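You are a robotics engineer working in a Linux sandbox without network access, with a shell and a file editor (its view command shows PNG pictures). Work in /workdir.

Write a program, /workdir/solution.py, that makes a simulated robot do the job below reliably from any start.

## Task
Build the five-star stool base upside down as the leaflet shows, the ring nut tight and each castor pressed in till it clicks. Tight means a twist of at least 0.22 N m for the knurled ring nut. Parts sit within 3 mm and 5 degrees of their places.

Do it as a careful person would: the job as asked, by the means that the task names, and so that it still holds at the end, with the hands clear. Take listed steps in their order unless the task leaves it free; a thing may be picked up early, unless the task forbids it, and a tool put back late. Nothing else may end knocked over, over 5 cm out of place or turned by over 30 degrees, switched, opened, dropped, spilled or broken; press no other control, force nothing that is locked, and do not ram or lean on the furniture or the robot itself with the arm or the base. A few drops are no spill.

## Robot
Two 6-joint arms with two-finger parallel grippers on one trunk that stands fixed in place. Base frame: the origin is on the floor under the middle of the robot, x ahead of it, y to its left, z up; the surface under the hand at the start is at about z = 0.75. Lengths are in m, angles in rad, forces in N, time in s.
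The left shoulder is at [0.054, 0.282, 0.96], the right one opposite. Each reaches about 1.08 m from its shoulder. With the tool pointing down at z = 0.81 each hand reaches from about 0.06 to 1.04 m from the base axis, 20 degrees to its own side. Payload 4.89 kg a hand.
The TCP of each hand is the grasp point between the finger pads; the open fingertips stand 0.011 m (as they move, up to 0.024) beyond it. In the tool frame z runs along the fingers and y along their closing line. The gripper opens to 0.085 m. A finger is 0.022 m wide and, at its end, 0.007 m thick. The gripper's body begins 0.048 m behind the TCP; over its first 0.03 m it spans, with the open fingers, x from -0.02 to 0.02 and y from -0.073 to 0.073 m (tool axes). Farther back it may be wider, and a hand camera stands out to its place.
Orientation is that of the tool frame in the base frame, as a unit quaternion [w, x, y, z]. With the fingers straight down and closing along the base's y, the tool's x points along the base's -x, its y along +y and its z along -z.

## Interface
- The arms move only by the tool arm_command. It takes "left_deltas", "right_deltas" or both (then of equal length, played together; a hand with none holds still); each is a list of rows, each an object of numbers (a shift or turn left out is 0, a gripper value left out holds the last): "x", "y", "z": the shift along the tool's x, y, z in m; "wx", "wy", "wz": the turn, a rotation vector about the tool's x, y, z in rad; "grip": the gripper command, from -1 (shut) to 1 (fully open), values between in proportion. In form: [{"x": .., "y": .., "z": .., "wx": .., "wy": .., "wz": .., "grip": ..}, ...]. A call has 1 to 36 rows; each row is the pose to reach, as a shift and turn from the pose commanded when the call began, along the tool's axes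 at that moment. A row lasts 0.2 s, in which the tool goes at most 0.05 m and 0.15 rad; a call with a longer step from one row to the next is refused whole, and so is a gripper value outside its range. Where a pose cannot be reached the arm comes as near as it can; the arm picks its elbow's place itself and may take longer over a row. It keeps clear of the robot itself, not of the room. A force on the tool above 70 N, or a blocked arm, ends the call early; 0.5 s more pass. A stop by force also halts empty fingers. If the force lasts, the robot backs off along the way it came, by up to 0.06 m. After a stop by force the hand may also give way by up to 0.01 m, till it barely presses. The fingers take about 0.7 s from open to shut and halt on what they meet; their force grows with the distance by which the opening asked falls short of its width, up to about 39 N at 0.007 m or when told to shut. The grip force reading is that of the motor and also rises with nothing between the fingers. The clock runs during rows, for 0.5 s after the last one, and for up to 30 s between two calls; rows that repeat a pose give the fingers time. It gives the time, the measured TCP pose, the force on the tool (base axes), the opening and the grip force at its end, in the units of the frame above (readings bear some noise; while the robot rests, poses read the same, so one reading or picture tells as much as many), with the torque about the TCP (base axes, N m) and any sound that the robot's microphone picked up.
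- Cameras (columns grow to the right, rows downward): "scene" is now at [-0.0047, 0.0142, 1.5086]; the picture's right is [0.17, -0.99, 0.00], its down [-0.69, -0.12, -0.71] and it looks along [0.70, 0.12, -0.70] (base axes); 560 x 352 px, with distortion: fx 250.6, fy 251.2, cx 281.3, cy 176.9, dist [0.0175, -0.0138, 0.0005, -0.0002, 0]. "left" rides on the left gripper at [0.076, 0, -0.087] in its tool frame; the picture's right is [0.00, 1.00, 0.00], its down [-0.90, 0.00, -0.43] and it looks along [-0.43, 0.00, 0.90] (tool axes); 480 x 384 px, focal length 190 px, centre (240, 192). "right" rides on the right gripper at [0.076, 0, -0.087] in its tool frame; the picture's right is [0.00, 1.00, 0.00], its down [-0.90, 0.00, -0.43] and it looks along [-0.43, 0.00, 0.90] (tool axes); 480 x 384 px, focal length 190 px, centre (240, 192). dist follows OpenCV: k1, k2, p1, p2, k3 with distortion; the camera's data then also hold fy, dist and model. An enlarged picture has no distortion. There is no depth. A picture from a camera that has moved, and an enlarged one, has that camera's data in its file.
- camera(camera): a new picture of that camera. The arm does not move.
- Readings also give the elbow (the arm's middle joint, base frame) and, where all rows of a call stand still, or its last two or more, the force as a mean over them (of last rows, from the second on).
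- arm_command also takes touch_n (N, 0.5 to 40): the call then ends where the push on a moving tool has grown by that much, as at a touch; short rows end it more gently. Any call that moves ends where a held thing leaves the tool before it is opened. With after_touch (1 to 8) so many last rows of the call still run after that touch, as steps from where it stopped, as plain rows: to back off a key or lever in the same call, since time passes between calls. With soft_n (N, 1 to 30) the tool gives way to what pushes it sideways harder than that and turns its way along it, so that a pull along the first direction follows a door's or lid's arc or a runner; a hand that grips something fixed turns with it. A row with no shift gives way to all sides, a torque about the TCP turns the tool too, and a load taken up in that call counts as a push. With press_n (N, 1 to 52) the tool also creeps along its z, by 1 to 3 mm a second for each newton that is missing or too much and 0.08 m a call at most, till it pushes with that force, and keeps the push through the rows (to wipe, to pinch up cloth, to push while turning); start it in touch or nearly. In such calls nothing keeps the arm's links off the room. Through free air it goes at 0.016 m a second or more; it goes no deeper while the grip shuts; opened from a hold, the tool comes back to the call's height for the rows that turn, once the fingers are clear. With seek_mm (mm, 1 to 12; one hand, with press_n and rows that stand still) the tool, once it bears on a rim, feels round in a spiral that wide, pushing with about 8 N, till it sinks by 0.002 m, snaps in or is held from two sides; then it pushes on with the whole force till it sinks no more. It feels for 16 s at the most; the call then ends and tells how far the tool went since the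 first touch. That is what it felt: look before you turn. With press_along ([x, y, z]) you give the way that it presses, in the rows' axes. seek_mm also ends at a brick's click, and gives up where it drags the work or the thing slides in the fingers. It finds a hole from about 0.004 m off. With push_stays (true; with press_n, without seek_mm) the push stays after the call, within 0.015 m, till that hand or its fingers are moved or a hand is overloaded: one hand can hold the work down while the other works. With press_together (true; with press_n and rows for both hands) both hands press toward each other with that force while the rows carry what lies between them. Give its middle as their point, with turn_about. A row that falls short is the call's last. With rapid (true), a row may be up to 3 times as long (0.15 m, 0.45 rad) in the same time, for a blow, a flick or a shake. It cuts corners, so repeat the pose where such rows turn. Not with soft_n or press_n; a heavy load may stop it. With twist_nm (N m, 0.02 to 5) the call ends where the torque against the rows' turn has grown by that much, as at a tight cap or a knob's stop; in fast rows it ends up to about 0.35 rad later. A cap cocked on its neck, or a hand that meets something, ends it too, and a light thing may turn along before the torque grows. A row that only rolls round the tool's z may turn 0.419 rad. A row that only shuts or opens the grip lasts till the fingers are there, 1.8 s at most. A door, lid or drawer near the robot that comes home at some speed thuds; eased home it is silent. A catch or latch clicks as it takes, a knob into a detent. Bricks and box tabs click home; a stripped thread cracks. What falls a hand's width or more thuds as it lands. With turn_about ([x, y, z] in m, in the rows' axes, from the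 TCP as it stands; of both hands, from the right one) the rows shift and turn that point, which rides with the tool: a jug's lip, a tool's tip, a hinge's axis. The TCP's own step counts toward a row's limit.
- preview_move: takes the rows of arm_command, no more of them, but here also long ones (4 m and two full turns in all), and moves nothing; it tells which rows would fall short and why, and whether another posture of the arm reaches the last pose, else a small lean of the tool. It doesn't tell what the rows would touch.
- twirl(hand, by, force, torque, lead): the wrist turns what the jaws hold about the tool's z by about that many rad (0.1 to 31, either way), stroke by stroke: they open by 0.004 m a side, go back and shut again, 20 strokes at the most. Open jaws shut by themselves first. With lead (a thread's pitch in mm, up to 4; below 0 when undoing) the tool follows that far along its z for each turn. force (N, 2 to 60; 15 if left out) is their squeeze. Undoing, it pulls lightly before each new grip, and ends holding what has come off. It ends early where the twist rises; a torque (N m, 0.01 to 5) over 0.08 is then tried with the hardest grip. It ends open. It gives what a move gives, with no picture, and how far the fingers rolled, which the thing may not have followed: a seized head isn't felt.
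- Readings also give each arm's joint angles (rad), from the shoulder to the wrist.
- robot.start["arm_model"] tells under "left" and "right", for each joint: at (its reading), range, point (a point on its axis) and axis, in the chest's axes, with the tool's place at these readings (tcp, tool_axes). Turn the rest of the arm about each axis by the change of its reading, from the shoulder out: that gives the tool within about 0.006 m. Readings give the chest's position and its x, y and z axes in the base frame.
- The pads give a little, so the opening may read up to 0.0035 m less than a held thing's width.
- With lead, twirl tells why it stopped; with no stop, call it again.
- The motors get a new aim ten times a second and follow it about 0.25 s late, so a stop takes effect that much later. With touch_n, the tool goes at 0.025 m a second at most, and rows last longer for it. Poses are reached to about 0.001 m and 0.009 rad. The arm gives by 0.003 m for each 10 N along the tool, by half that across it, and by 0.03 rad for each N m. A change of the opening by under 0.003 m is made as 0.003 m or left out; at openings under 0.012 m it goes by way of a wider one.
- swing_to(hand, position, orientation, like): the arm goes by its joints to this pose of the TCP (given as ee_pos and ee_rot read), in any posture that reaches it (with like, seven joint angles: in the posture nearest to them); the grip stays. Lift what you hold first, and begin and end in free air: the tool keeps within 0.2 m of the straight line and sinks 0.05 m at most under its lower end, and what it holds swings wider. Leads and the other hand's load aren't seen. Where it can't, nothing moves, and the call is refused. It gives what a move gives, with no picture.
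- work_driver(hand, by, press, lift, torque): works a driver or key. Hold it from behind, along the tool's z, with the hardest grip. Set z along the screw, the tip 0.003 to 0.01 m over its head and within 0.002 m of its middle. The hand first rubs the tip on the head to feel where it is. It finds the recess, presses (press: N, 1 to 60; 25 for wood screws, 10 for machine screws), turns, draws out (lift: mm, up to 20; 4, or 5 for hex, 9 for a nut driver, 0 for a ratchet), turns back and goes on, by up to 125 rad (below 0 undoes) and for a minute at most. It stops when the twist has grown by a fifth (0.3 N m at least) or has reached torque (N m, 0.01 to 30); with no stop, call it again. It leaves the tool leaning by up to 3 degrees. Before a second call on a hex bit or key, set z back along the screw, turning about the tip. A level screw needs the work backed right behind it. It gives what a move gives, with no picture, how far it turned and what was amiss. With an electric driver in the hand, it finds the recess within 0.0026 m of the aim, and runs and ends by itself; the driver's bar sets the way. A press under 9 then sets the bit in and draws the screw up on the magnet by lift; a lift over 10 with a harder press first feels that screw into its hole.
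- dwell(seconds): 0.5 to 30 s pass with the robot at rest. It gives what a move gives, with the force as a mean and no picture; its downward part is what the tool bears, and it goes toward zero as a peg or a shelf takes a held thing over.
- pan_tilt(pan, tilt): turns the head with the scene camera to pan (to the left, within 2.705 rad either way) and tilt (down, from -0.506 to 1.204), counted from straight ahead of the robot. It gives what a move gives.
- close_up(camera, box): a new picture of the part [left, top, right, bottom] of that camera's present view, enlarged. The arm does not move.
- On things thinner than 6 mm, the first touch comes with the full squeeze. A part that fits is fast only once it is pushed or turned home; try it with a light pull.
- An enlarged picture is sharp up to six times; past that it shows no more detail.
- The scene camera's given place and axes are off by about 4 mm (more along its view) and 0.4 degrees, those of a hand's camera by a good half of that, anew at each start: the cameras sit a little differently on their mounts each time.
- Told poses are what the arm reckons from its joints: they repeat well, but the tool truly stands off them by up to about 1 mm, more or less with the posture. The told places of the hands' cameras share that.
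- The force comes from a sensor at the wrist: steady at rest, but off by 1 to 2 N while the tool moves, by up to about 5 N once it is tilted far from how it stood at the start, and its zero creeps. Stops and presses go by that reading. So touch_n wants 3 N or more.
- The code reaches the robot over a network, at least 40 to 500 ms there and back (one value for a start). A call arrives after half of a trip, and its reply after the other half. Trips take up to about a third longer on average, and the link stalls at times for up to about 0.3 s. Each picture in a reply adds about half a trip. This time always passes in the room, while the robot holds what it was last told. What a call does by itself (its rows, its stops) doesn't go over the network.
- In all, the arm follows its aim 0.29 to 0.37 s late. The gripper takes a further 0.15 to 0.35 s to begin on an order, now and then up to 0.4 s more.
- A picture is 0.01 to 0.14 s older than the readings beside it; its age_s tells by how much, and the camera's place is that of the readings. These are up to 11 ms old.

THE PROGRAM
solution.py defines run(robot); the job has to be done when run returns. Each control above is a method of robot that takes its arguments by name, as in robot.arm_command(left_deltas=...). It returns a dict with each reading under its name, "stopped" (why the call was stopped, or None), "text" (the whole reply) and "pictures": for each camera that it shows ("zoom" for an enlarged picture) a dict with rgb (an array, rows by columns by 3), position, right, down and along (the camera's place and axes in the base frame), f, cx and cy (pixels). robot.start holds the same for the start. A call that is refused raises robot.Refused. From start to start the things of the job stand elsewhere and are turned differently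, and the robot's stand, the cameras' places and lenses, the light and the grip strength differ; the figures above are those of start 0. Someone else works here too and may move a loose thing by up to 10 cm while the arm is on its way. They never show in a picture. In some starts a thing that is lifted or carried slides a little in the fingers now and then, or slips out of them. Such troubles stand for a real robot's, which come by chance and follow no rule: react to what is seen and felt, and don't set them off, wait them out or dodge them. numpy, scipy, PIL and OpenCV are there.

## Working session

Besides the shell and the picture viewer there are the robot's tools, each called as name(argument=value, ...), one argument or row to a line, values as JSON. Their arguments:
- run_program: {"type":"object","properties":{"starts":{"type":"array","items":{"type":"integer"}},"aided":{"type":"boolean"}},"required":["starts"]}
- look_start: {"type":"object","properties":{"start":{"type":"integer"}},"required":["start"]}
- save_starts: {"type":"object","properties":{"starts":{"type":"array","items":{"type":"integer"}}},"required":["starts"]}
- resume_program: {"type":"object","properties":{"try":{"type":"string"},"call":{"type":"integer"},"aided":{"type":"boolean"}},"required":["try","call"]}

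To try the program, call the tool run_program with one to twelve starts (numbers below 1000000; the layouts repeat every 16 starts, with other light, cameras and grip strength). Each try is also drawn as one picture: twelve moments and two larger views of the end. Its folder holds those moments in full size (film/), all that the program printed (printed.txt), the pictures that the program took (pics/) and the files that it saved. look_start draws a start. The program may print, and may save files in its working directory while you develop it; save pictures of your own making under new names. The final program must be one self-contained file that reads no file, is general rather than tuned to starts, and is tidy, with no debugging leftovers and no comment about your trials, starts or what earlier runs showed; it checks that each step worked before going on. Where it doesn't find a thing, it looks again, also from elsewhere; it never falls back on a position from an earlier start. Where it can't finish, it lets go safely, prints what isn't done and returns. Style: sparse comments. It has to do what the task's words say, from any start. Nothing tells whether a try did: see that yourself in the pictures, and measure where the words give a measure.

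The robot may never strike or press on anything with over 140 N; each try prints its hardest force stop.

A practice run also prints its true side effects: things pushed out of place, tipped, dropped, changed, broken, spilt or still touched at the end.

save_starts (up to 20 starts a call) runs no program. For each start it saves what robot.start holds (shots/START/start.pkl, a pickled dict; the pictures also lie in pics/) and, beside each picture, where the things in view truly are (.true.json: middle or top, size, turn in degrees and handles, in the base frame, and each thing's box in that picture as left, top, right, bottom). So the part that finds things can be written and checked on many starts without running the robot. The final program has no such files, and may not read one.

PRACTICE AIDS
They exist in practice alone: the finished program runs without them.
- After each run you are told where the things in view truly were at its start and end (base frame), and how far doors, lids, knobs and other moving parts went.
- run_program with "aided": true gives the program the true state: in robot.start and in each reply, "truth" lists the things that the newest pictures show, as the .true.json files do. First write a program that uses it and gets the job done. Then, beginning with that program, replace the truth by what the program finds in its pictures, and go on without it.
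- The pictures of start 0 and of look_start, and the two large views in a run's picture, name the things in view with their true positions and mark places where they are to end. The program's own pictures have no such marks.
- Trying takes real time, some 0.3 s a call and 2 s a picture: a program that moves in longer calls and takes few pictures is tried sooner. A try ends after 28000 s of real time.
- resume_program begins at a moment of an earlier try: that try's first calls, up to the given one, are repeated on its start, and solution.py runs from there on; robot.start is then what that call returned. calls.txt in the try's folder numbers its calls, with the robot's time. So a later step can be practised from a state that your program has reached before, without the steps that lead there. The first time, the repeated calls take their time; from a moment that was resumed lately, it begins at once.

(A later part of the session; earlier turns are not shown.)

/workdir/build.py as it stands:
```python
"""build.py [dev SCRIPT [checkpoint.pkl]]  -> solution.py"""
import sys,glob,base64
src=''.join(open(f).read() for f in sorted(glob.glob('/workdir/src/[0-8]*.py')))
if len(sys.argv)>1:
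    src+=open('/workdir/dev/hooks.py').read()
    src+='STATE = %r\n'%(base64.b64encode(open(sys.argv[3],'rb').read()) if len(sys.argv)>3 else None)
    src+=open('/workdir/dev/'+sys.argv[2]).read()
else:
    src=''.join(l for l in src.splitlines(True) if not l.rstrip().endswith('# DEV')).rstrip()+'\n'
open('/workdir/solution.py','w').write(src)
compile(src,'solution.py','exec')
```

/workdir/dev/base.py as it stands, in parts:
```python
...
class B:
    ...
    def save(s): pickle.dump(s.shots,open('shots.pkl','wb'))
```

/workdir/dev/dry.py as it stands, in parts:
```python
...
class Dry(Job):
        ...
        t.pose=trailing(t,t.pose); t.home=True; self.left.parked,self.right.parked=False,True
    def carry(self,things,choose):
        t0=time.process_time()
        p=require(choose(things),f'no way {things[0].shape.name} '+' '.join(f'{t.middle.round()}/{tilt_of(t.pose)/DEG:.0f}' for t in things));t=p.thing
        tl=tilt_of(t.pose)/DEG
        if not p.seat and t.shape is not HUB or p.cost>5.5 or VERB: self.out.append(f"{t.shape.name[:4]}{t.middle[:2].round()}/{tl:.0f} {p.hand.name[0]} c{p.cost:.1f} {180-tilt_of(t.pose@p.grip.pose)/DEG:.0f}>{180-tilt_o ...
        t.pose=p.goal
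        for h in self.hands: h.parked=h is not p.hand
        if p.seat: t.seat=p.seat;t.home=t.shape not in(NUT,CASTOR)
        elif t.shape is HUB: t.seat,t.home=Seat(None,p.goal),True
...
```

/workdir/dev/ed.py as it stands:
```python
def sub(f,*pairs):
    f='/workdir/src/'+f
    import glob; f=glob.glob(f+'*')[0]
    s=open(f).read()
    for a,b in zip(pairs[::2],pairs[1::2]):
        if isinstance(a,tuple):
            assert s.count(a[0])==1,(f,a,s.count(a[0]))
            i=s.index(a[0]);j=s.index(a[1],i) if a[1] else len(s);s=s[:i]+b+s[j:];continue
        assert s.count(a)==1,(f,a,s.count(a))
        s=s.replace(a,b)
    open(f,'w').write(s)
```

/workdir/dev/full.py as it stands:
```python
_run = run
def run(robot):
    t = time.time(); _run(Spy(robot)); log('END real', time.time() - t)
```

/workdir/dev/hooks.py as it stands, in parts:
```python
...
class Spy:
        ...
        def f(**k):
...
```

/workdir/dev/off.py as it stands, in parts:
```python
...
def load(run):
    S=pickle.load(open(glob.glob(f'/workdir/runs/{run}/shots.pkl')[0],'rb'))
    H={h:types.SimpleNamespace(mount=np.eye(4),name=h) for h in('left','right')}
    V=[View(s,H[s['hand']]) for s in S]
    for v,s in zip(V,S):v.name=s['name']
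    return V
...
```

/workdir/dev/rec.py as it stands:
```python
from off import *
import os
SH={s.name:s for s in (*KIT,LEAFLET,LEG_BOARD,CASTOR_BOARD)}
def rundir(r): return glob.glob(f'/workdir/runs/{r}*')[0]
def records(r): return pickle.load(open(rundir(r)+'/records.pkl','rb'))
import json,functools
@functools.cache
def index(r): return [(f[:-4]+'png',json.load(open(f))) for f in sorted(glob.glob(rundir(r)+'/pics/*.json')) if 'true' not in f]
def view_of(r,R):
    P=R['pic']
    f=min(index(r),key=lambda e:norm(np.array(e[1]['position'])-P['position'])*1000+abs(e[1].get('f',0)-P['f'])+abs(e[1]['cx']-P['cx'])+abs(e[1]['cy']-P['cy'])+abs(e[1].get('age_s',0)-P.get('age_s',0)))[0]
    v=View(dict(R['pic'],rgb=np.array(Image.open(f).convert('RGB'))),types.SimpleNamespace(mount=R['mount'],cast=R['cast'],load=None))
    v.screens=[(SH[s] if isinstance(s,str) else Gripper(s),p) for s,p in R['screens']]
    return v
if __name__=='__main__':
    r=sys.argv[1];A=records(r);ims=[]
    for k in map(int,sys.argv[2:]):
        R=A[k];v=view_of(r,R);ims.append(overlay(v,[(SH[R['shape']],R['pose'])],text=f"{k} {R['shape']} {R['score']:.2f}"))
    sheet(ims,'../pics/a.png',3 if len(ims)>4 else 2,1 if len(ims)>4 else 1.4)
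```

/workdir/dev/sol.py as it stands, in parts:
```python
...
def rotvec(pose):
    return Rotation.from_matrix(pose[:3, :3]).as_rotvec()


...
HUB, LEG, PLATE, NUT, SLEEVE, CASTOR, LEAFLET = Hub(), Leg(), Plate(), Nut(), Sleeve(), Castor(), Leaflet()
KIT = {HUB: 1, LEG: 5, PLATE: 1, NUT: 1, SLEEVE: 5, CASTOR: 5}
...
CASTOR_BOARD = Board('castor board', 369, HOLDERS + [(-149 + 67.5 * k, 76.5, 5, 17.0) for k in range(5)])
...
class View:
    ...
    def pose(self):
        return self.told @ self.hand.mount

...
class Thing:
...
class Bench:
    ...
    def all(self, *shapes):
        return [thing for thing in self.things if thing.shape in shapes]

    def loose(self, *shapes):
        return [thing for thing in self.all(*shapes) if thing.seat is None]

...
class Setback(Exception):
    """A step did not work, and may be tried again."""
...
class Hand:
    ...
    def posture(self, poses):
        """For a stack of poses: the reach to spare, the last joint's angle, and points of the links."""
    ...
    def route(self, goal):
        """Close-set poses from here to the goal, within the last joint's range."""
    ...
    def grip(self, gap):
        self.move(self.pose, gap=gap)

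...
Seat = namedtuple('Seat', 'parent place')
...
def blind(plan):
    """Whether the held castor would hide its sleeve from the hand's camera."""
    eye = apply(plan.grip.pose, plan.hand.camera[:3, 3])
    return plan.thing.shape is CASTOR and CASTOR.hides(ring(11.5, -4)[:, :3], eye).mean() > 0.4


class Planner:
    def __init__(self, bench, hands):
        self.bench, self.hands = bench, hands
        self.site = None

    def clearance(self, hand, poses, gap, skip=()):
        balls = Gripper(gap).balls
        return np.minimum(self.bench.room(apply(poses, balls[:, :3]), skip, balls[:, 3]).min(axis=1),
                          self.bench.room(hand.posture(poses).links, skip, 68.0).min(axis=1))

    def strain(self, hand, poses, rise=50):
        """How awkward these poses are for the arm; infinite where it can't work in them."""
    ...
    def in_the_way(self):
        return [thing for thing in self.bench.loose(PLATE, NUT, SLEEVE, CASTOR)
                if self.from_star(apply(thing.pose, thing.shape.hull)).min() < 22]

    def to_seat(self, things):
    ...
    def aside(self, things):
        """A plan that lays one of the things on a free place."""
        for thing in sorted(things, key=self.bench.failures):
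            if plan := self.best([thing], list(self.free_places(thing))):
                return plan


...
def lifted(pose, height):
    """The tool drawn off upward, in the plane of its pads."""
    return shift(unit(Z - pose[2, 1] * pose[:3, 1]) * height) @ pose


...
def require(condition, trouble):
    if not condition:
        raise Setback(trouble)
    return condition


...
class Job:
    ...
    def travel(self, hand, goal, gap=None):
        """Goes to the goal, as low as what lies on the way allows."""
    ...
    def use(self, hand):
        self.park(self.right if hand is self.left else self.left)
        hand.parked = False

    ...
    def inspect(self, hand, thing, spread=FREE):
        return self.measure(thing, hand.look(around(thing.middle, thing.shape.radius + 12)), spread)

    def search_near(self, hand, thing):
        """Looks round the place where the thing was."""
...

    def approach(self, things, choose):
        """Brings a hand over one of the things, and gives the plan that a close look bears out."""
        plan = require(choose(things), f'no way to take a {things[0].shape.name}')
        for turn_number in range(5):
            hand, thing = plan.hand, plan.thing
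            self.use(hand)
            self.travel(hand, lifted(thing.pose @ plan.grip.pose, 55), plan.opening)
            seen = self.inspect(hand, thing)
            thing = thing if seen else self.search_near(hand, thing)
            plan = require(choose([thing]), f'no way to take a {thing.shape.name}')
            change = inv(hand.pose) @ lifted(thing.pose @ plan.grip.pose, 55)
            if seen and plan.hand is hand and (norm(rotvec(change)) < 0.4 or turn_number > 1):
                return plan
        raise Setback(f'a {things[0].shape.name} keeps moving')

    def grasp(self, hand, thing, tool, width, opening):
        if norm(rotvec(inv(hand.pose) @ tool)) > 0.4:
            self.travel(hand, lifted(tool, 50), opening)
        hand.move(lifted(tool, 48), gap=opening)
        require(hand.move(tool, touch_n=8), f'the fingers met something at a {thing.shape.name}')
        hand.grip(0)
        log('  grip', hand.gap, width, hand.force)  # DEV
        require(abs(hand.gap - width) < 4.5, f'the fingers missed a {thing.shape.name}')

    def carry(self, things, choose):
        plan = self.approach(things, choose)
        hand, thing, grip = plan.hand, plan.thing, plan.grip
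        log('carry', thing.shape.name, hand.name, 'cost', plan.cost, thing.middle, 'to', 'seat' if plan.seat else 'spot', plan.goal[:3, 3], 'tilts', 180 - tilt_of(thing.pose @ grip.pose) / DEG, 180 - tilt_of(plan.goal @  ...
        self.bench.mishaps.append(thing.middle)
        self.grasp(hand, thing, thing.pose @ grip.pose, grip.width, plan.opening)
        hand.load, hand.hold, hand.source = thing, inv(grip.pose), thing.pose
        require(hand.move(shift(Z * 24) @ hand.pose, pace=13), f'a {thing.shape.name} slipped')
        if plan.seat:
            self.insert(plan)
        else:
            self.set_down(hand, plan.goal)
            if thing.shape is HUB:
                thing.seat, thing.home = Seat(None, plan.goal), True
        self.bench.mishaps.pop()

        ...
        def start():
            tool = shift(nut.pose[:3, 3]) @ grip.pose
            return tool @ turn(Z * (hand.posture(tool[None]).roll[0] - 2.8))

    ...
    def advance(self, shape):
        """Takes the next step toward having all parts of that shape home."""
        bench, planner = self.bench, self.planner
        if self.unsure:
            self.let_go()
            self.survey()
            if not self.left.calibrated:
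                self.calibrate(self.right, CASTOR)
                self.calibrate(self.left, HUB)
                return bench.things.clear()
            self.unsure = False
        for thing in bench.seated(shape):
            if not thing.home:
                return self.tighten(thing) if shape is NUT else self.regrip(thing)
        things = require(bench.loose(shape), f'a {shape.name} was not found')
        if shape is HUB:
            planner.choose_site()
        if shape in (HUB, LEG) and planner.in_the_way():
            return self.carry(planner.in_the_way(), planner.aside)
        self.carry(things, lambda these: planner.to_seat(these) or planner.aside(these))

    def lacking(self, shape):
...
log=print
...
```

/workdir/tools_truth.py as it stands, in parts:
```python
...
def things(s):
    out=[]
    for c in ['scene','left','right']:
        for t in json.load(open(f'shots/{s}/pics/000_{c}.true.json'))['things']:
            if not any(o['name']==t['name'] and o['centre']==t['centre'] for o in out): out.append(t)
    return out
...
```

View /workdir/pics/a.png

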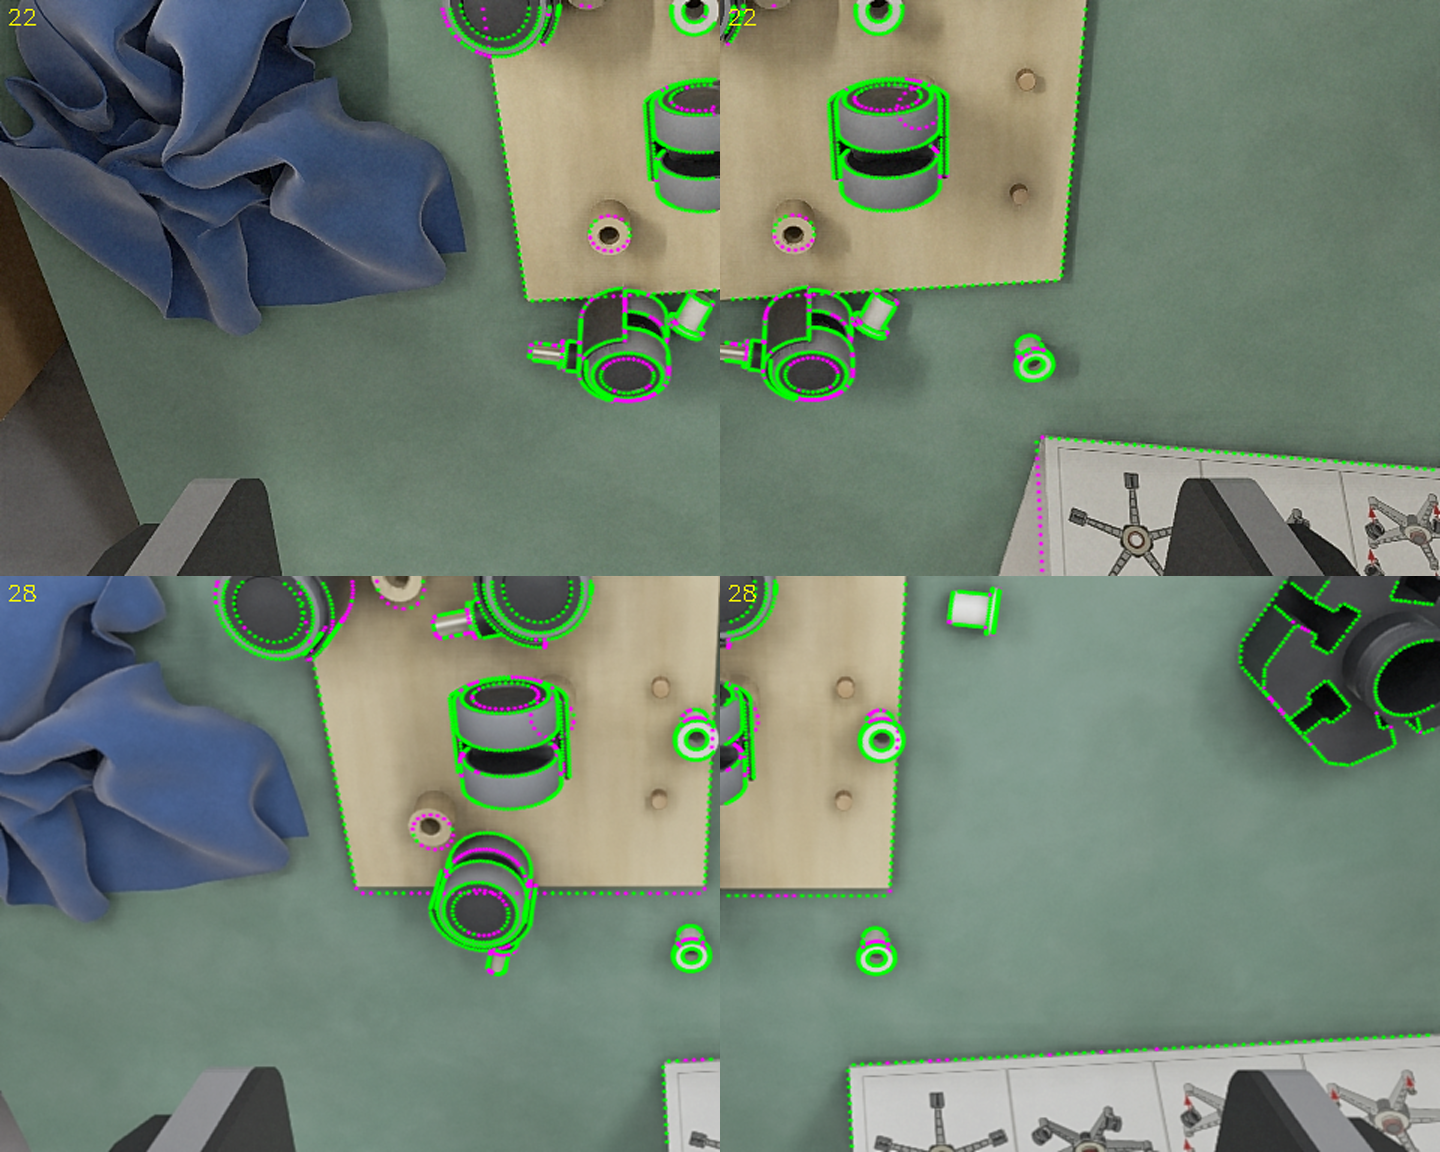

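```bash
cd /workdir/dev && export OMP_NUM_THREADS=1 OPENBLAS_NUM_THREADS=1 && cat > e1.py <<'EOF'
from ed import sub
sub('60',
"""                return plan

""", '''                return plan

    def neighbours(self, things):
        def nearness(other):
            return min(norm(other.middle - thing.middle) for thing in things)

        return sorted((other for other in self.bench.loose(*KIT) if 0 < nearness(other) < 100), key=nearness)

    def plan(self, things):
        """Takes one of the things to its seat if it is due, or else aside, or else clears a neighbour away."""
        return (things[0].shape is self.due and self.to_seat(things)
                or self.aside(things) or self.aside(self.neighbours(things)))

''', "self.site = None", "self.site = self.due = None")
sub('70',
("    def approach(self, things, choose):", "    def grasp"),
'''    def approach(self, things):
        """Brings a hand over one of the things, and gives the plan that a close look bears out."""
        plan = require(self.planner.plan(things), f'no way to take a {things[0].shape.name}')
        for attempt in range(5):
            hand, thing = plan.hand, plan.thing
            self.use(hand)
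            self.travel(hand, lifted(thing.pose @ plan.grip.pose, 55), plan.opening)
            seen = self.inspect(hand, thing)
            thing = thing if seen else self.search_near(hand, thing)
            plan = require(self.planner.plan([thing]), f'no way to take a {thing.shape.name}')
            change = inv(hand.pose) @ lifted(thing.pose @ plan.grip.pose, 55)
            if seen and (plan.hand, plan.thing) == (hand, thing) and (norm(rotvec(change)) < 0.4 or attempt > 1):
                return plan
        raise Setback(f'a {things[0].shape.name} keeps moving')

''',
"def carry(self, things, choose):\n        plan = self.approach(things, choose)", "def carry(self, things):\n        plan = self.approach(things)",
"""        if shape in (HUB, LEG) and planner.in_the_way():
            return self.carry(planner.in_the_way(), planner.aside)
        self.carry(things, lambda these: planner.to_seat(these) or planner.aside(these))
""", """        planner.due = shape
        self.carry(shape in (HUB, LEG) and planner.in_the_way() or things)
""")
EOF
python3 e1.py; sed -i 's/def carry(self,things,choose)/def carry(self,things)/; s/require(choose(things)/require(self.planner.plan(things)/' dry.py; python3 dry.py 22; cd ..; python3 build.py dev full.py
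```

```text
22 lacking [0, 0, 0, 0, 0, 0]
   cast[ 965. -150.]/92 r c6.5 22>30 SPOT[721.  59.]/90 2s
   slee[ 954. -110.]/79 r c9.2 21>20 SPOT[615. 214.]/80 0s
   cast[ 748. -213.]/90 r c5.5 42>48 seat[565. 105.]/0 1s
   cast[661.  58.]/90 l c2.7 0>0 SPOT[959. 354.]/90 2s
   cast[901. 338.]/90 l c6.4 42>51 seat[914. 218.]/0 0s
```

run_program(
  starts=[20,21,22,23,24,25],
)

```text
start 20: the program ran to its end; ended at 842 s after 444 calls; force stops 0; side effects: none; picture: runs/019_start20/film.png
truly, at the start (base frame, m): slotted hub middle [0.722, 0.17, 0.783], turned 45.0 degrees; aluminium leg middle [0.631, 0.547, 0.777], turned -87.0 degrees; nylon sleeve middle [0.647, -0.109, 0.771], turned -91.0 degrees; aluminium leg middle [0.687, 0.55, 0.777], turned -87.0 degrees; nylon sleeve middle [0.736, -0.064, 0.771], turned -96.0 degrees; aluminium leg middle [0.743, 0.553, 0.777], turned -87.0 degrees; nylon sleeve middle [0.728, 0.01, 0.759], turned -175.0 degrees; aluminium leg middle [0.799, 0.557, 0.777], turned -87.0 degrees; aluminium leg middle [0.855, 0.56, 0.777], turned -87.0 degrees; nylon sleeve middle [0.841, -0.027, 0.771], turned 49.0 degrees; retaining plate middle [0.943, 0.611, 0.767], turned -87.0 degrees; push-in castor middle [0.595, -0.209, 0.783], turned -14.0 degrees; push-in castor middle [0.713, -0.13, 0.785], turned 36.0 degrees; push-in castor middle [0.795, -0.203, 0.783], turned -1.0 degrees; push-in castor middle [0.866, -0.117, 0.785], turned 175.0 degrees; push-in castor middle [0.962, -0.151, 0.776], turned -76.0 degrees
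truly, at the end (base frame, m): slotted hub middle [0.722, 0.217, 0.783], turned 15.0 degrees; aluminium leg middle [0.63, 0.287, 0.768], turned 142.0 degrees; nylon sleeve middle [0.917, 0.205, 0.776], turned -63.0 degrees; aluminium leg middle [0.766, 0.324, 0.768], turned 69.0 degrees; nylon sleeve middle [0.792, 0.395, 0.776], turned -52.0 degrees; aluminium leg middle [0.755, 0.098, 0.768], turned -74.0 degrees; nylon sleeve middle [0.559, 0.106, 0.776], turned -162.0 degrees; aluminium leg middle [0.623, 0.148, 0.768], turned -147.0 degrees; nylon sleeve middle [0.776, 0.025, 0.776], turned 35.0 degrees; aluminium leg middle [0.842, 0.208, 0.768], turned -2.0 degrees; retaining plate middle [0.722, 0.213, 0.794], turned -136.0 degrees; push-in castor middle [0.797, 0.41, 0.81], turned 74.0 degrees; push-in castor middle [0.78, 0.01, 0.81], turned -74.0 degrees; push-in castor middle [0.795, -0.202, 0.783], turned -1.0 degrees; push-in castor middle [0.558, 0.344, 0.81], turned 141.0 degrees; push-in castor middle [0.963, -0.151, 0.776], turned -77.0 degrees
Trying again: the way was not clear, or the part slipped.
Trying again: the way was not clear, or the part slipped.
Trying again: the way was not clear, or the part slipped.
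Trying again: the way was not clear, or the part slipped.
Not fitted: 2 x castor

start 21: the program ran to its end; ended at 1052 s after 463 calls; force stops 0; side effects: none; picture: runs/019_start21/film.png
truly, at the start (base frame, m): slotted hub middle [0.797, 0.175, 0.783], turned -60.0 degrees; aluminium leg middle [0.62, 0.446, 0.777], turned -88.0 degrees; nylon sleeve middle [0.762, -0.221, 0.771], turned -83.0 degrees; aluminium leg middle [0.676, 0.448, 0.777], turned -88.0 degrees; nylon sleeve middle [0.71, -0.11, 0.771], turned 2.0 degrees; aluminium leg middle [0.732, 0.451, 0.777], turned -88.0 degrees; nylon sleeve middle [0.746, -0.137, 0.771], turned -90.0 degrees; aluminium leg middle [0.788, 0.453, 0.777], turned -88.0 degrees; nylon sleeve middle [0.842, 0.013, 0.762], turned -88.0 degrees; aluminium leg middle [0.844, 0.456, 0.777], turned -88.0 degrees; nylon sleeve middle [0.848, -0.116, 0.771], turned -81.0 degrees; retaining plate middle [0.933, 0.505, 0.767], turned -88.0 degrees; push-in castor middle [0.654, -0.222, 0.783], turned -131.0 degrees; push-in castor middle [0.595, -0.185, 0.783], turned -41.0 degrees; push-in castor middle [0.661, -0.349, 0.777], turned -130.0 degrees; push-in castor middle [0.82, -0.213, 0.803], turned -90.0 degrees
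truly, at the end (base frame, m): slotted hub middle [0.717, 0.12, 0.783], turned -56.0 degrees; aluminium leg middle [0.748, 0.004, 0.768], turned -73.0 degrees; nylon sleeve middle [0.552, 0.009, 0.776], turned -56.0 degrees; aluminium leg middle [0.834, 0.116, 0.768], turned -1.0 degrees; nylon sleeve middle [0.779, 0.302, 0.776], turned 15.0 degrees; aluminium leg middle [0.619, 0.19, 0.768], turned 143.0 degrees; nylon sleeve middle [0.91, 0.115, 0.776], turned -77.0 degrees; aluminium leg middle [0.754, 0.23, 0.768], turned 71.0 degrees; nylon sleeve middle [0.558, 0.236, 0.776], turned -83.0 degrees; aluminium leg middle [0.614, 0.052, 0.768], turned -146.0 degrees; nylon sleeve middle [0.77, -0.069, 0.776], turned -73.0 degrees; retaining plate middle [0.714, 0.118, 0.794], turned -118.0 degrees; push-in castor middle [0.925, 0.115, 0.81], turned -1.0 degrees; push-in castor middle [0.784, 0.317, 0.81], turned 71.0 degrees; push-in castor middle [0.545, 0.245, 0.81], turned 143.0 degrees; push-in castor middle [0.774, -0.084, 0.81], turned -73.0 degrees
Trying again: the way was not clear, or the part slipped.
The base is built.

start 22: the program ran to its end; ended at 707 s after 386 calls; force stops 0; side effects: none; picture: runs/019_start22/film.png
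truly, at the start (base frame, m): slotted hub middle [0.774, 0.265, 0.783], turned 127.0 degrees; aluminium leg middle [0.627, 0.544, 0.777], turned -86.0 degrees; nylon sleeve middle [0.629, -0.051, 0.771], turned -111.0 degrees; aluminium leg middle [0.683, 0.548, 0.777], turned -86.0 degrees; nylon sleeve middle [0.594, -0.137, 0.771], turned -3.0 degrees; aluminium leg middle [0.739, 0.552, 0.777], turned -86.0 degrees; nylon sleeve middle [0.758, -0.118, 0.771], turned 51.0 degrees; aluminium leg middle [0.795, 0.556, 0.777], turned -86.0 degrees; nylon sleeve middle [0.983, -0.009, 0.762], turned 146.0 degrees; aluminium leg middle [0.851, 0.559, 0.777], turned -86.0 degrees; nylon sleeve middle [0.951, -0.109, 0.759], turned -151.0 degrees; retaining plate middle [0.938, 0.611, 0.767], turned -86.0 degrees; push-in castor middle [0.607, -0.198, 0.803], turned -86.0 degrees; push-in castor middle [0.672, -0.121, 0.803], turned -86.0 degrees; push-in castor middle [0.738, -0.199, 0.783], turned 33.0 degrees; push-in castor middle [0.812, -0.111, 0.803], turned -86.0 degrees
truly, at the end (base frame, m): slotted hub middle [0.718, 0.218, 0.783], turned 90.0 degrees; aluminium leg middle [0.758, 0.104, 0.768], turned -73.0 degrees; nylon sleeve middle [0.783, 0.402, 0.776], turned -66.0 degrees; aluminium leg middle [0.626, 0.289, 0.768], turned 143.0 degrees; nylon sleeve middle [0.669, -0.006, 0.764], turned -16.0 degrees; aluminium leg middle [0.759, 0.331, 0.768], turned 72.0 degrees; nylon sleeve middle [0.565, 0.334, 0.776], turned 86.0 degrees; aluminium leg middle [0.625, 0.148, 0.768], turned -145.0 degrees; nylon sleeve middle [0.916, 0.217, 0.776], turned 153.0 degrees; aluminium leg middle [0.841, 0.217, 0.768], turned 0.0 degrees; nylon sleeve middle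 [0.956, -0.075, 0.76], turned -34.0 degrees; retaining plate middle [0.722, 0.218, 0.794], turned -108.0 degrees; push-in castor middle [0.607, -0.198, 0.803], turned -86.0 degrees; push-in castor middle [0.672, -0.121, 0.803], turned -86.0 degrees; push-in castor middle [0.738, -0.199, 0.783], turned 33.0 degrees; push-in castor middle [0.812, -0.111, 0.803], turned -86.0 degrees
Trying again: the way was not clear, or the part slipped.
Trying again: the way was not clear, or the part slipped.
Trying again: the way was not clear, or the part slipped.
Trying again: a sleeve is not where it was.
Trying again: no way to take a sleeve.
Trying again: the fingers missed a castor.
Not fitted: 2 x sleeve, 5 x castor

start 23: the program ran to its end; ended at 971 s after 492 calls; force stops 0; side effects: none; picture: runs/019_start23/film.png
truly, at the start (base frame, m): slotted hub middle [0.837, 0.177, 0.783], turned 84.0 degrees; aluminium leg middle [0.607, 0.524, 0.777], turned -90.0 degrees; nylon sleeve middle [0.618, -0.113, 0.771], turned 58.0 degrees; aluminium leg middle [0.663, 0.524, 0.777], turned -90.0 degrees; nylon sleeve middle [0.552, -0.094, 0.759], turned -95.0 degrees; aluminium leg middle [0.719, 0.524, 0.777], turned -90.0 degrees; nylon sleeve middle [0.652, -0.049, 0.762], turned -91.0 degrees; aluminium leg middle [0.775, 0.524, 0.777], turned -90.0 degrees; nylon sleeve middle [0.798, -0.088, 0.771], turned -45.0 degrees; aluminium leg middle [0.831, 0.524, 0.777], turned -90.0 degrees; nylon sleeve middle [0.894, -0.141, 0.771], turned 5.0 degrees; retaining plate middle [0.922, 0.57, 0.767], turned -90.0 degrees; push-in castor middle [0.654, -0.202, 0.783], turned -27.0 degrees; push-in castor middle [0.741, -0.162, 0.783], turned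 -15.0 degrees; push-in castor middle [0.794, -0.24, 0.783], turned 7.0 degrees; push-in castor middle [0.968, -0.177, 0.774], turned 125.0 degrees
truly, at the end (base frame, m): slotted hub middle [0.725, 0.179, 0.783], turned 87.0 degrees; aluminium leg middle [0.762, 0.065, 0.768], turned -73.0 degrees; nylon sleeve middle [0.795, 0.363, 0.776], turned 101.0 degrees; aluminium leg middle [0.635, 0.252, 0.768], turned 143.0 degrees; nylon sleeve middle [0.569, 0.068, 0.776], turned -71.0 degrees; aluminium leg middle [0.77, 0.291, 0.768], turned 71.0 degrees; nylon sleeve middle [0.575, 0.298, 0.776], turned -67.0 degrees; aluminium leg middle [0.849, 0.176, 0.768], turned -1.0 degrees; nylon sleeve middle [0.925, 0.175, 0.776], turned -30.0 degrees; aluminium leg middle [0.631, 0.112, 0.768], turned -145.0 degrees; nylon sleeve middle [0.783, -0.008, 0.776], turned 22.0 degrees; retaining plate middle [0.73, 0.179, 0.794], turned -125.0 degrees; push-in castor middle [0.8, 0.378, 0.81], turned 71.0 degrees; push-in castor middle [0.562, 0.308, 0.81], turned 143.0 degrees; push-in castor middle [0.556, 0.06, 0.81], turned -145.0 degrees; push-in castor middle [0.94, 0.174, 0.81], turned -1.0 degrees
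Trying again: the leg is not where it was.
The base is built.

start 24: the program ran to its end; ended at 1044 s after 542 calls; force stops 0; side effects: none; picture: runs/019_start24/film.png
truly, at the start (base frame, m): slotted hub middle [0.76, 0.262, 0.783], turned 96.0 degrees; aluminium leg middle [0.632, 0.628, 0.777], turned -90.0 degrees; nylon sleeve middle [0.554, 0.023, 0.76], turned -105.0 degrees; aluminium leg middle [0.688, 0.628, 0.777], turned -90.0 degrees; nylon sleeve middle [0.649, 0.052, 0.762], turned 20.0 degrees; aluminium leg middle [0.744, 0.628, 0.777], turned -90.0 degrees; nylon sleeve middle [0.722, 0.0, 0.771], turned -82.0 degrees; aluminium leg middle [0.8, 0.629, 0.777], turned -90.0 degrees; nylon sleeve middle [0.85, 0.099, 0.762], turned -14.0 degrees; aluminium leg middle [0.856, 0.629, 0.777], turned -90.0 degrees; nylon sleeve middle [0.89, 0.03, 0.771], turned 171.0 degrees; retaining plate middle [1.011, 0.683, 0.765], turned 100.0 degrees; push-in castor middle [0.549, -0.072, 0.778], turned -11.0 degrees; push-in castor middle [0.639, -0.043, 0.783], turned 8.0 degrees; push-in castor middle [0.723, -0.139, 0.783], turned 25.0 degrees; push-in castor middle [0.819, -0.063, 0.803], turned -90.0 degrees
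truly, at the end (base frame, m): slotted hub middle [0.725, 0.284, 0.783], turned 85.0 degrees; aluminium leg middle [0.757, 0.167, 0.768], turned -75.0 degrees; nylon sleeve middle [0.776, 0.094, 0.776], turned -93.0 degrees; aluminium leg middle [0.637, 0.36, 0.768], turned 141.0 degrees; nylon sleeve middle [0.924, 0.27, 0.776], turned 56.0 degrees; aluminium leg middle [0.774, 0.394, 0.768], turned 68.0 degrees; nylon sleeve middle [0.579, 0.408, 0.776], turned -39.0 degrees; aluminium leg middle [0.848, 0.275, 0.768], turned -4.0 degrees; nylon sleeve middle [0.802, 0.464, 0.776], turned 9.0 degrees; aluminium leg middle [0.628, 0.219, 0.768], turned -147.0 degrees; nylon sleeve middle [0.565, 0.178, 0.776], turned 168.0 degrees; retaining plate middle [0.729, 0.283, 0.794], turned 63.0 degrees; push-in castor middle [0.939, 0.269, 0.81], turned -3.0 degrees; push-in castor middle [0.552, 0.169, 0.81], turned -147.0 degrees; push-in castor middle [0.724, -0.139, 0.783], turned 25.0 degrees; push-in castor middle [0.807, 0.479, 0.81], turned 69.0 degrees
Trying again: a sleeve would not go in.
Trying again: the way was not clear, or the part slipped.
Trying again: the way was not clear, or the part slipped.
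Trying again: the way was not clear, or the part slipped.
Trying again: the way was not clear, or the part slipped.
Not fitted: 1 x castor

start 25: the program ran to its end; ended at 871 s after 451 calls; force stops 0; side effects: none; picture: runs/019_start25/film.png
truly, at the start (base frame, m): slotted hub middle [0.759, 0.28, 0.783], turned -71.0 degrees; aluminium leg middle [0.599, 0.576, 0.777], turned -91.0 degrees; nylon sleeve middle [0.568, -0.227, 0.762], turned 180.0 degrees; aluminium leg middle [0.655, 0.574, 0.777], turned -91.0 degrees; nylon sleeve middle [0.764, -0.092, 0.771], turned 123.0 degrees; aluminium leg middle [0.711, 0.573, 0.777], turned -91.0 degrees; nylon sleeve middle [0.707, -0.024, 0.771], turned -139.0 degrees; aluminium leg middle [0.767, 0.572, 0.777], turned -91.0 degrees; nylon sleeve middle [0.794, 0.103, 0.762], turned -21.0 degrees; aluminium leg middle [0.823, 0.57, 0.777], turned -91.0 degrees; nylon sleeve middle [0.821, -0.017, 0.771], turned 165.0 degrees; retaining plate middle [0.979, 0.609, 0.765], turned -75.0 degrees; push-in castor middle [0.636, -0.188, 0.783], turned 55.0 degrees; push-in castor middle [0.712, -0.127, 0.783], turned -57.0 degrees; push-in castor middle [0.809, -0.202, 0.783], turned -67.0 degrees; push-in castor middle [0.82, -0.113, 0.803], turned -90.0 degrees
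truly, at the end (base frame, m): slotted hub middle [0.745, 0.249, 0.783], turned -76.0 degrees; aluminium leg middle [0.625, 0.22, 0.768], turned -166.0 degrees; aluminium leg middle [0.678, 0.35, 0.768], turned 122.0 degrees; nylon sleeve middle [0.865, 0.399, 0.776], turned 161.0 degrees; aluminium leg middle [0.817, 0.341, 0.768], turned 51.0 degrees; nylon sleeve middle [0.552, 0.202, 0.776], turned -127.0 degrees; aluminium leg middle [0.852, 0.204, 0.768], turned -22.0 degrees; nylon sleeve middle [0.638, 0.414, 0.776], turned 9.0 degrees; aluminium leg middle [0.734, 0.129, 0.768], turned -93.0 degrees; nylon sleeve middle [0.922, 0.176, 0.776], turned -173.0 degrees; retaining plate middle [0.741, 0.248, 0.794], turned -103.0 degrees; push-in castor middle [0.536, 0.198, 0.81], turned -166.0 degrees; push-in castor middle [0.875, 0.411, 0.81], turned 50.0 degrees; push-in castor middle [0.629, 0.428, 0.81], turned 122.0 degrees; push-in castor middle [0.728, 0.038, 0.81], turned -93.0 degrees; push-in castor middle [0.937, 0.169, 0.81], turned -25.0 degrees
The base is built.
```

```bash
cd /workdir; cat > why.sh <<'EOF'
#!/bin/bash
# why.sh RUN [lines before]
for d in runs/$1*; do echo "== $d"; grep -v "see#.* leg .*tilt 0.0$\|still pressing" $d/log.txt | grep -B${2:-3} SETBACK | cut -c1-${3:-260}; done
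EOF
chmod +x why.sh; ./why.sh 019 2 330
```

```text
== runs/019_start20
[384 t740 c115]    STOP arm_command stopped in row 21 (right hand): the arm was blocked; the commanded pose is now the measured one
[384 t740 c115]    EXTRA arm_command {'the right forearm leant on something, up to 17 N': '', 'stops so far': 1}
[384 t740 c115] SETBACK the way was not clear, or the part slipped
--
[403 t772 c117]    STOP arm_command stopped in row 22 (right hand): the arm was blocked; the commanded pose is now the measured one
[403 t772 c117]    EXTRA arm_command {'the right forearm leant on something, up to 46 N': '', 'stops so far': 2}
[403 t772 c117] SETBACK the way was not clear, or the part slipped
--
[422 t804 c119]    STOP arm_command stopped in row 22 (right hand): the arm was blocked; the commanded pose is now the measured one
[422 t804 c119]    EXTRA arm_command {'the right forearm leant on something, up to 33 N': '', 'stops so far': 3}
[422 t804 c119] SETBACK the way was not clear, or the part slipped
--
[441 t834 c120]    STOP arm_command stopped in row 23 (right hand): the arm was blocked; the commanded pose is now the measured one
[441 t834 c120]    EXTRA arm_command {'the right forearm leant on something, up to 58 N': '', 'stops so far': 4}
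[441 t834 c120] SETBACK the way was not clear, or the part slipped
== runs/019_start21
[305 t671 c100]   grip 49.1 49 [ 0.3 -0.1  0.1]
[307 t674 c100]    STOP arm_command stopped in row 8 (right hand): the held thing left the tool; the commanded pose is now the measured one
[307 t674 c100] SETBACK the way was not clear, or the part slipped
== runs/019_start22
[142 t291 c82]   grip 55.9 55.4 [-0.2 -1.  -0.1]
[144 t295 c82]    STOP arm_command stopped in row 10 (left hand): the held thing left the tool; the commanded pose is now the measured one
[144 t295 c82] SETBACK the way was not clear, or the part slipped
--
[166 t332 c88]   grip 55.1 55.4 [ 0.6 -0.4 -0.4]
[168 t335 c88]    STOP arm_command stopped in row 5 (left hand): the held thing left the tool; the commanded pose is now the measured one
[168 t335 c88] SETBACK the way was not clear, or the part slipped
--
[303 t566 c103]   grip 22.9 23 [ 0.3 -0.1 -1.1]
[305 t569 c103]    STOP arm_command stopped in row 8 (left hand): the held thing left the tool; the commanded pose is now the measured one
[305 t569 c103] SETBACK the way was not clear, or the part slipped
--
[338 t616 c109]   see#108 sleeve 0.96 moved [ 0.47  0.58 -1.18] [ 0. -0. -0.] at [917.9  216.5  761.64] tilt 0.0
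[341 t626 c109]   see#109 sleeve 0.33 moved [-3.67 -2.57 -2.31] [ -6.36 -88.66   2.85] at [ 506.59 -451.11  743.15] tilt 0.0
[343 t631 c110] SETBACK a sleeve is not where it was
--
[358 t648 c115]   cand sleeve [939. 199. 761.] 77 0.68
[360 t657 c115]   see#115 sleeve 0.96 moved [-21.69  17.45  16.02] [42.08 64.65 10.22] at [917.   216.37 761.56] tilt 0.0
[360 t657 c115] SETBACK no way to take a sleeve
--
[380 t690 c122] carry castor right cost 5.43 [ 962.55 -149.68  778.74] to spot [720.87  58.74 774.5 ] tilts 21.65 30.0
[383 t699 c122]   grip 59.9 54.3 [2.4 0.  2.9]
[383 t699 c122] SETBACK the fingers missed a castor
== runs/019_start23
[298 t570 c101]   grip 22.1 23 [-0.6  0.1 -0.9]
[301 t575 c101]   see#100 sleeve 0.92 moved [-0.7  -0.24 -0.26] [-0.47  1.37  0.03] at [568.84  70.06 798.21] tilt 1.45
[301 t575 c101] SETBACK the leg is not where it was
== runs/019_start24
[312 t612 c95]   off [ 1.15 -0.92 25.46] [ 4.33 -0.18 -0.  ]
[316 t617 c95]   enter [ 0.02 -1.59 17.64] [-3.   1.6  9. ] -0.1
[317 t618 c95] SETBACK a sleeve would not go in
--
[482 t939 c112]    STOP arm_command stopped in row 17 (right hand): the arm was blocked; the commanded pose is now the measured one
[482 t939 c112]    EXTRA arm_command {'the right forearm leant on something, up to 34 N': '', 'stops so far': 1}
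[482 t939 c112] SETBACK the way was not clear, or the part slipped
--
[501 t972 c114]    STOP arm_command stopped in row 18 (right hand): the arm was blocked; the commanded pose is now the measured one
[501 t972 c114]    EXTRA arm_command {'the right forearm leant on something, up to 35 N': '', 'stops so far': 2}
[501 t972 c114] SETBACK the way was not clear, or the part slipped
--
[520 t1004 c116]    STOP arm_command stopped in row 18 (right hand): the arm was blocked; the commanded pose is now the measured one
[520 t1004 c116]    EXTRA arm_command {'the right forearm leant on something, up to 33 N': '', 'stops so far': 3}
[520 t1004 c116] SETBACK the way was not clear, or the part slipped
--
[539 t1036 c117]    STOP arm_command stopped in row 18 (right hand): the arm was blocked; the commanded pose is now the measured one
[539 t1036 c117]    EXTRA arm_command {'the right forearm leant on something, up to 23 N': '', 'stops so far': 4}
[539 t1036 c117] SETBACK the way was not clear, or the part slipped
== runs/019_start25
```

```bash
cd /workdir; sed -n 383,387p runs/019_start20/calls.txt | cut -c1-400; ls runs/019_start20 | tr '\n' ' '; cat runs/019_start20/printed.txt | head; cat > dev/cp.py <<'EOF'
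from rec import *
import sol
def job_at(r,call):
    d=rundir(r);s=int(d.split('start')[-1])
    k=max(c for c in (int(f.split('cp')[-1][:-4]) for f in glob.glob(d+'/cp*.pkl')) if c<=call)
    state=pickle.load(open(f'{d}/cp{k}.pkl','rb'))
    job=Job(types.SimpleNamespace(start=pickle.load(open(f'/workdir/shots/{s%16}/start.pkl','rb'))));T=job.bench.things
    for n,p,s,extra in state['things']: T.append(Thing(SH[n],p));vars(T[-1]).update(extra)
    for t,(n,p,s,_) in zip(T,state['things']): t.seat=s and Seat(None if s[0] is None else T[s[0]],s[1])
    for h,s,q in zip(job.hands,state['hands'],state['poses']):
        h.mount,h.cast,h.calibrated,h.camera=s[:4];h.pose,h.parked=q
    job.planner.site=state['site']
    return job
EOF
cd dev; cat > t9.py <<'EOF'
from cp import *
for r,c,row in (('019_start20',384,21),('019_start24',482,17)):
    job=job_at(r,c);job.planner.due=CASTOR
    p=job.planner.plan(job.bench.loose(CASTOR));h=p.hand
    g=lifted(p.thing.pose@p.grip.pose,55);print(h.name,g,job.bench.all(CASTOR_BOARD)[0].middle)
    path=h.route(g)[::3];print(len(path))
    for k in (row-4,row-2,-1): print(k,path[k,:3,3].round(),h.posture(path[k][None]).links[0].round().tolist())
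EOF
python3 t9.py
```

```text
383 735.0 s arm_command
384 740.2 s arm_command
385 741.5 s arm_command
386 742.7 s arm_command
387 748.2 s arm_command
calls.txt cp103.pkl cp121.pkl cp139.pkl cp157.pkl cp173.pkl cp215.pkl cp231.pkl cp247.pkl cp263.pkl cp280.pkl cp298.pkl cp30.pkl cp314.pkl cp326.pkl cp343.pkl cp355.pkl cp370.pkl cp382.pkl cp55.pkl cp71.pkl cp87.pkl film film.png log.txt pics printed.txt records.pkl solution.py Trying again: the way was not clear, or the part slipped.
Trying again: the way was not clear, or the part slipped.
Trying again: the way was not clear, or the part slipped.
Trying again: the way was not clear, or the part slipped.
Not fitted: 2 x castor
right [[   0.01    1.      0.01  795.13]
 [   0.74   -0.01    0.67 -227.02]
 [   0.67   -0.     -0.74  840.37]
 [   0.      0.      0.      1.  ]] [ 750.37 -124.67  758.99]
21
17 [ 740. -286.  887.] [[739.0, -428.0, 1083.0], [642.0, -407.0, 1097.0], [628.0, -473.0, 1097.0], [614.0, -538.0, 1097.0], [528.0, -520.0, 1150.0], [443.0, -502.0, 1202.0]]
19 [ 777. -247.  856.] [[775.0, -402.0, 1041.0], [677.0, -386.0, 1054.0], [666.0, -452.0, 1054.0], [655.0, -518.0, 1054.0], [571.0, -504.0, 1109.0], [486.0, -490.0, 1164.0]]
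-1 [ 795. -227.  840.] [[793.0, -389.0, 1020.0], [695.0, -375.0, 1032.0], [686.0, -441.0, 1032.0], [676.0, -508.0, 1032.0], [592.0, -496.0, 1088.0], [507.0, -484.0, 1144.0]]
right [[  -0.32    0.9    -0.29  736.05]
 [   0.67    0.43    0.6  -162.44]
 [   0.67    0.     -0.74  850.35]
 [   0.      0.      0.      1.  ]] [759.23 -62.99 759.  ]
17
13 [ 678. -248.  906.] [[737.0, -372.0, 1106.0], [644.0, -360.0, 1140.0], [635.0, -427.0, 1140.0], [627.0, -493.0, 1140.0], [535.0, -481.0, 1184.0], [444.0, -469.0, 1228.0]]
15 [ 717. -191.  869.] [[783.0, -330.0, 1056.0], [690.0, -325.0, 1093.0], [686.0, -392.0, 1093.0], [682.0, -458.0, 1093.0], [591.0, -453.0, 1139.0], [500.0, -447.0, 1185.0]]
-1 [ 736. -162.  850.] [[805.0, -309.0, 1030.0], [713.0, -306.0, 1068.0], [711.0, -373.0, 1068.0], [709.0, -440.0, 1068.0], [618.0, -437.0, 1114.0], [527.0, -434.0, 1161.0]]
```

View /workdir/runs/019_start20/film.png

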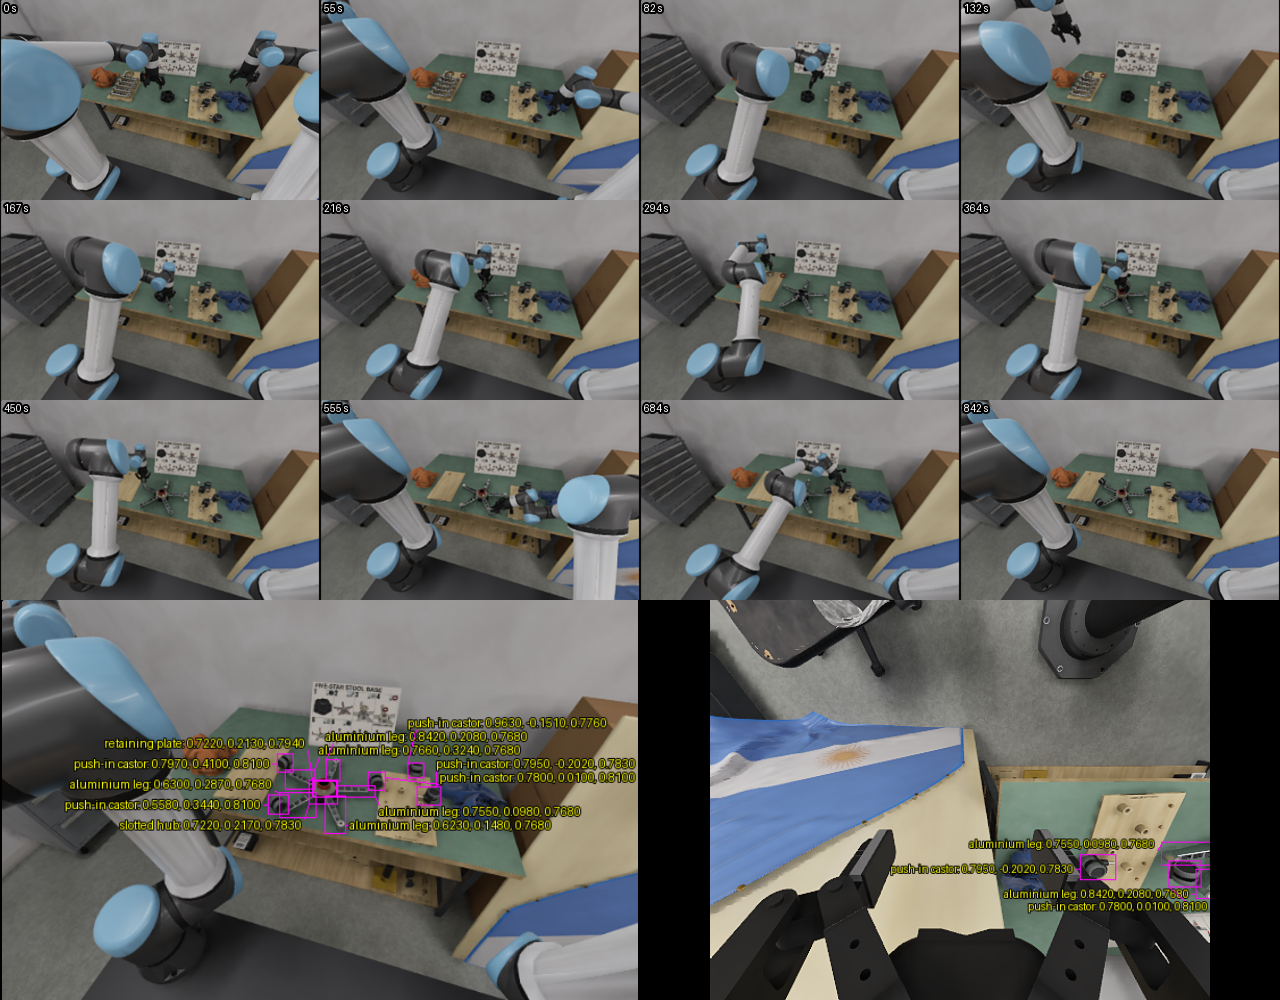

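```bash
cd /workdir; ls runs/019_start20/pics | grep -v zoom | grep png | head -20; python3 - <<'EOF'
from PIL import Image
import glob
fs=sorted(glob.glob('runs/019_start20/pics/*_right.png'))[:3]+sorted(glob.glob('runs/019_start20/pics/*_scene.png'))[:1]
print(fs)
W=Image.new('RGB',(1600,1152))
for k,f in enumerate(fs):
    im=Image.open(f).convert('RGB'); W.paste(im.resize((int(im.width*1.5),int(im.height*1.5))),((k%2)*720,(k//2)*576))
W.save('pics/a.png')
EOF
```

```text
000_left.png
000_right.png
000_scene.png
002_left.png
009_right.png
043_left.png
050_right.png
430_right.png
436_left.png
450_right.png
456_left.png
470_right.png
476_left.png
['runs/019_start20/pics/000_right.png', 'runs/019_start20/pics/009_right.png', 'runs/019_start20/pics/050_right.png', 'runs/019_start20/pics/000_scene.png']
```

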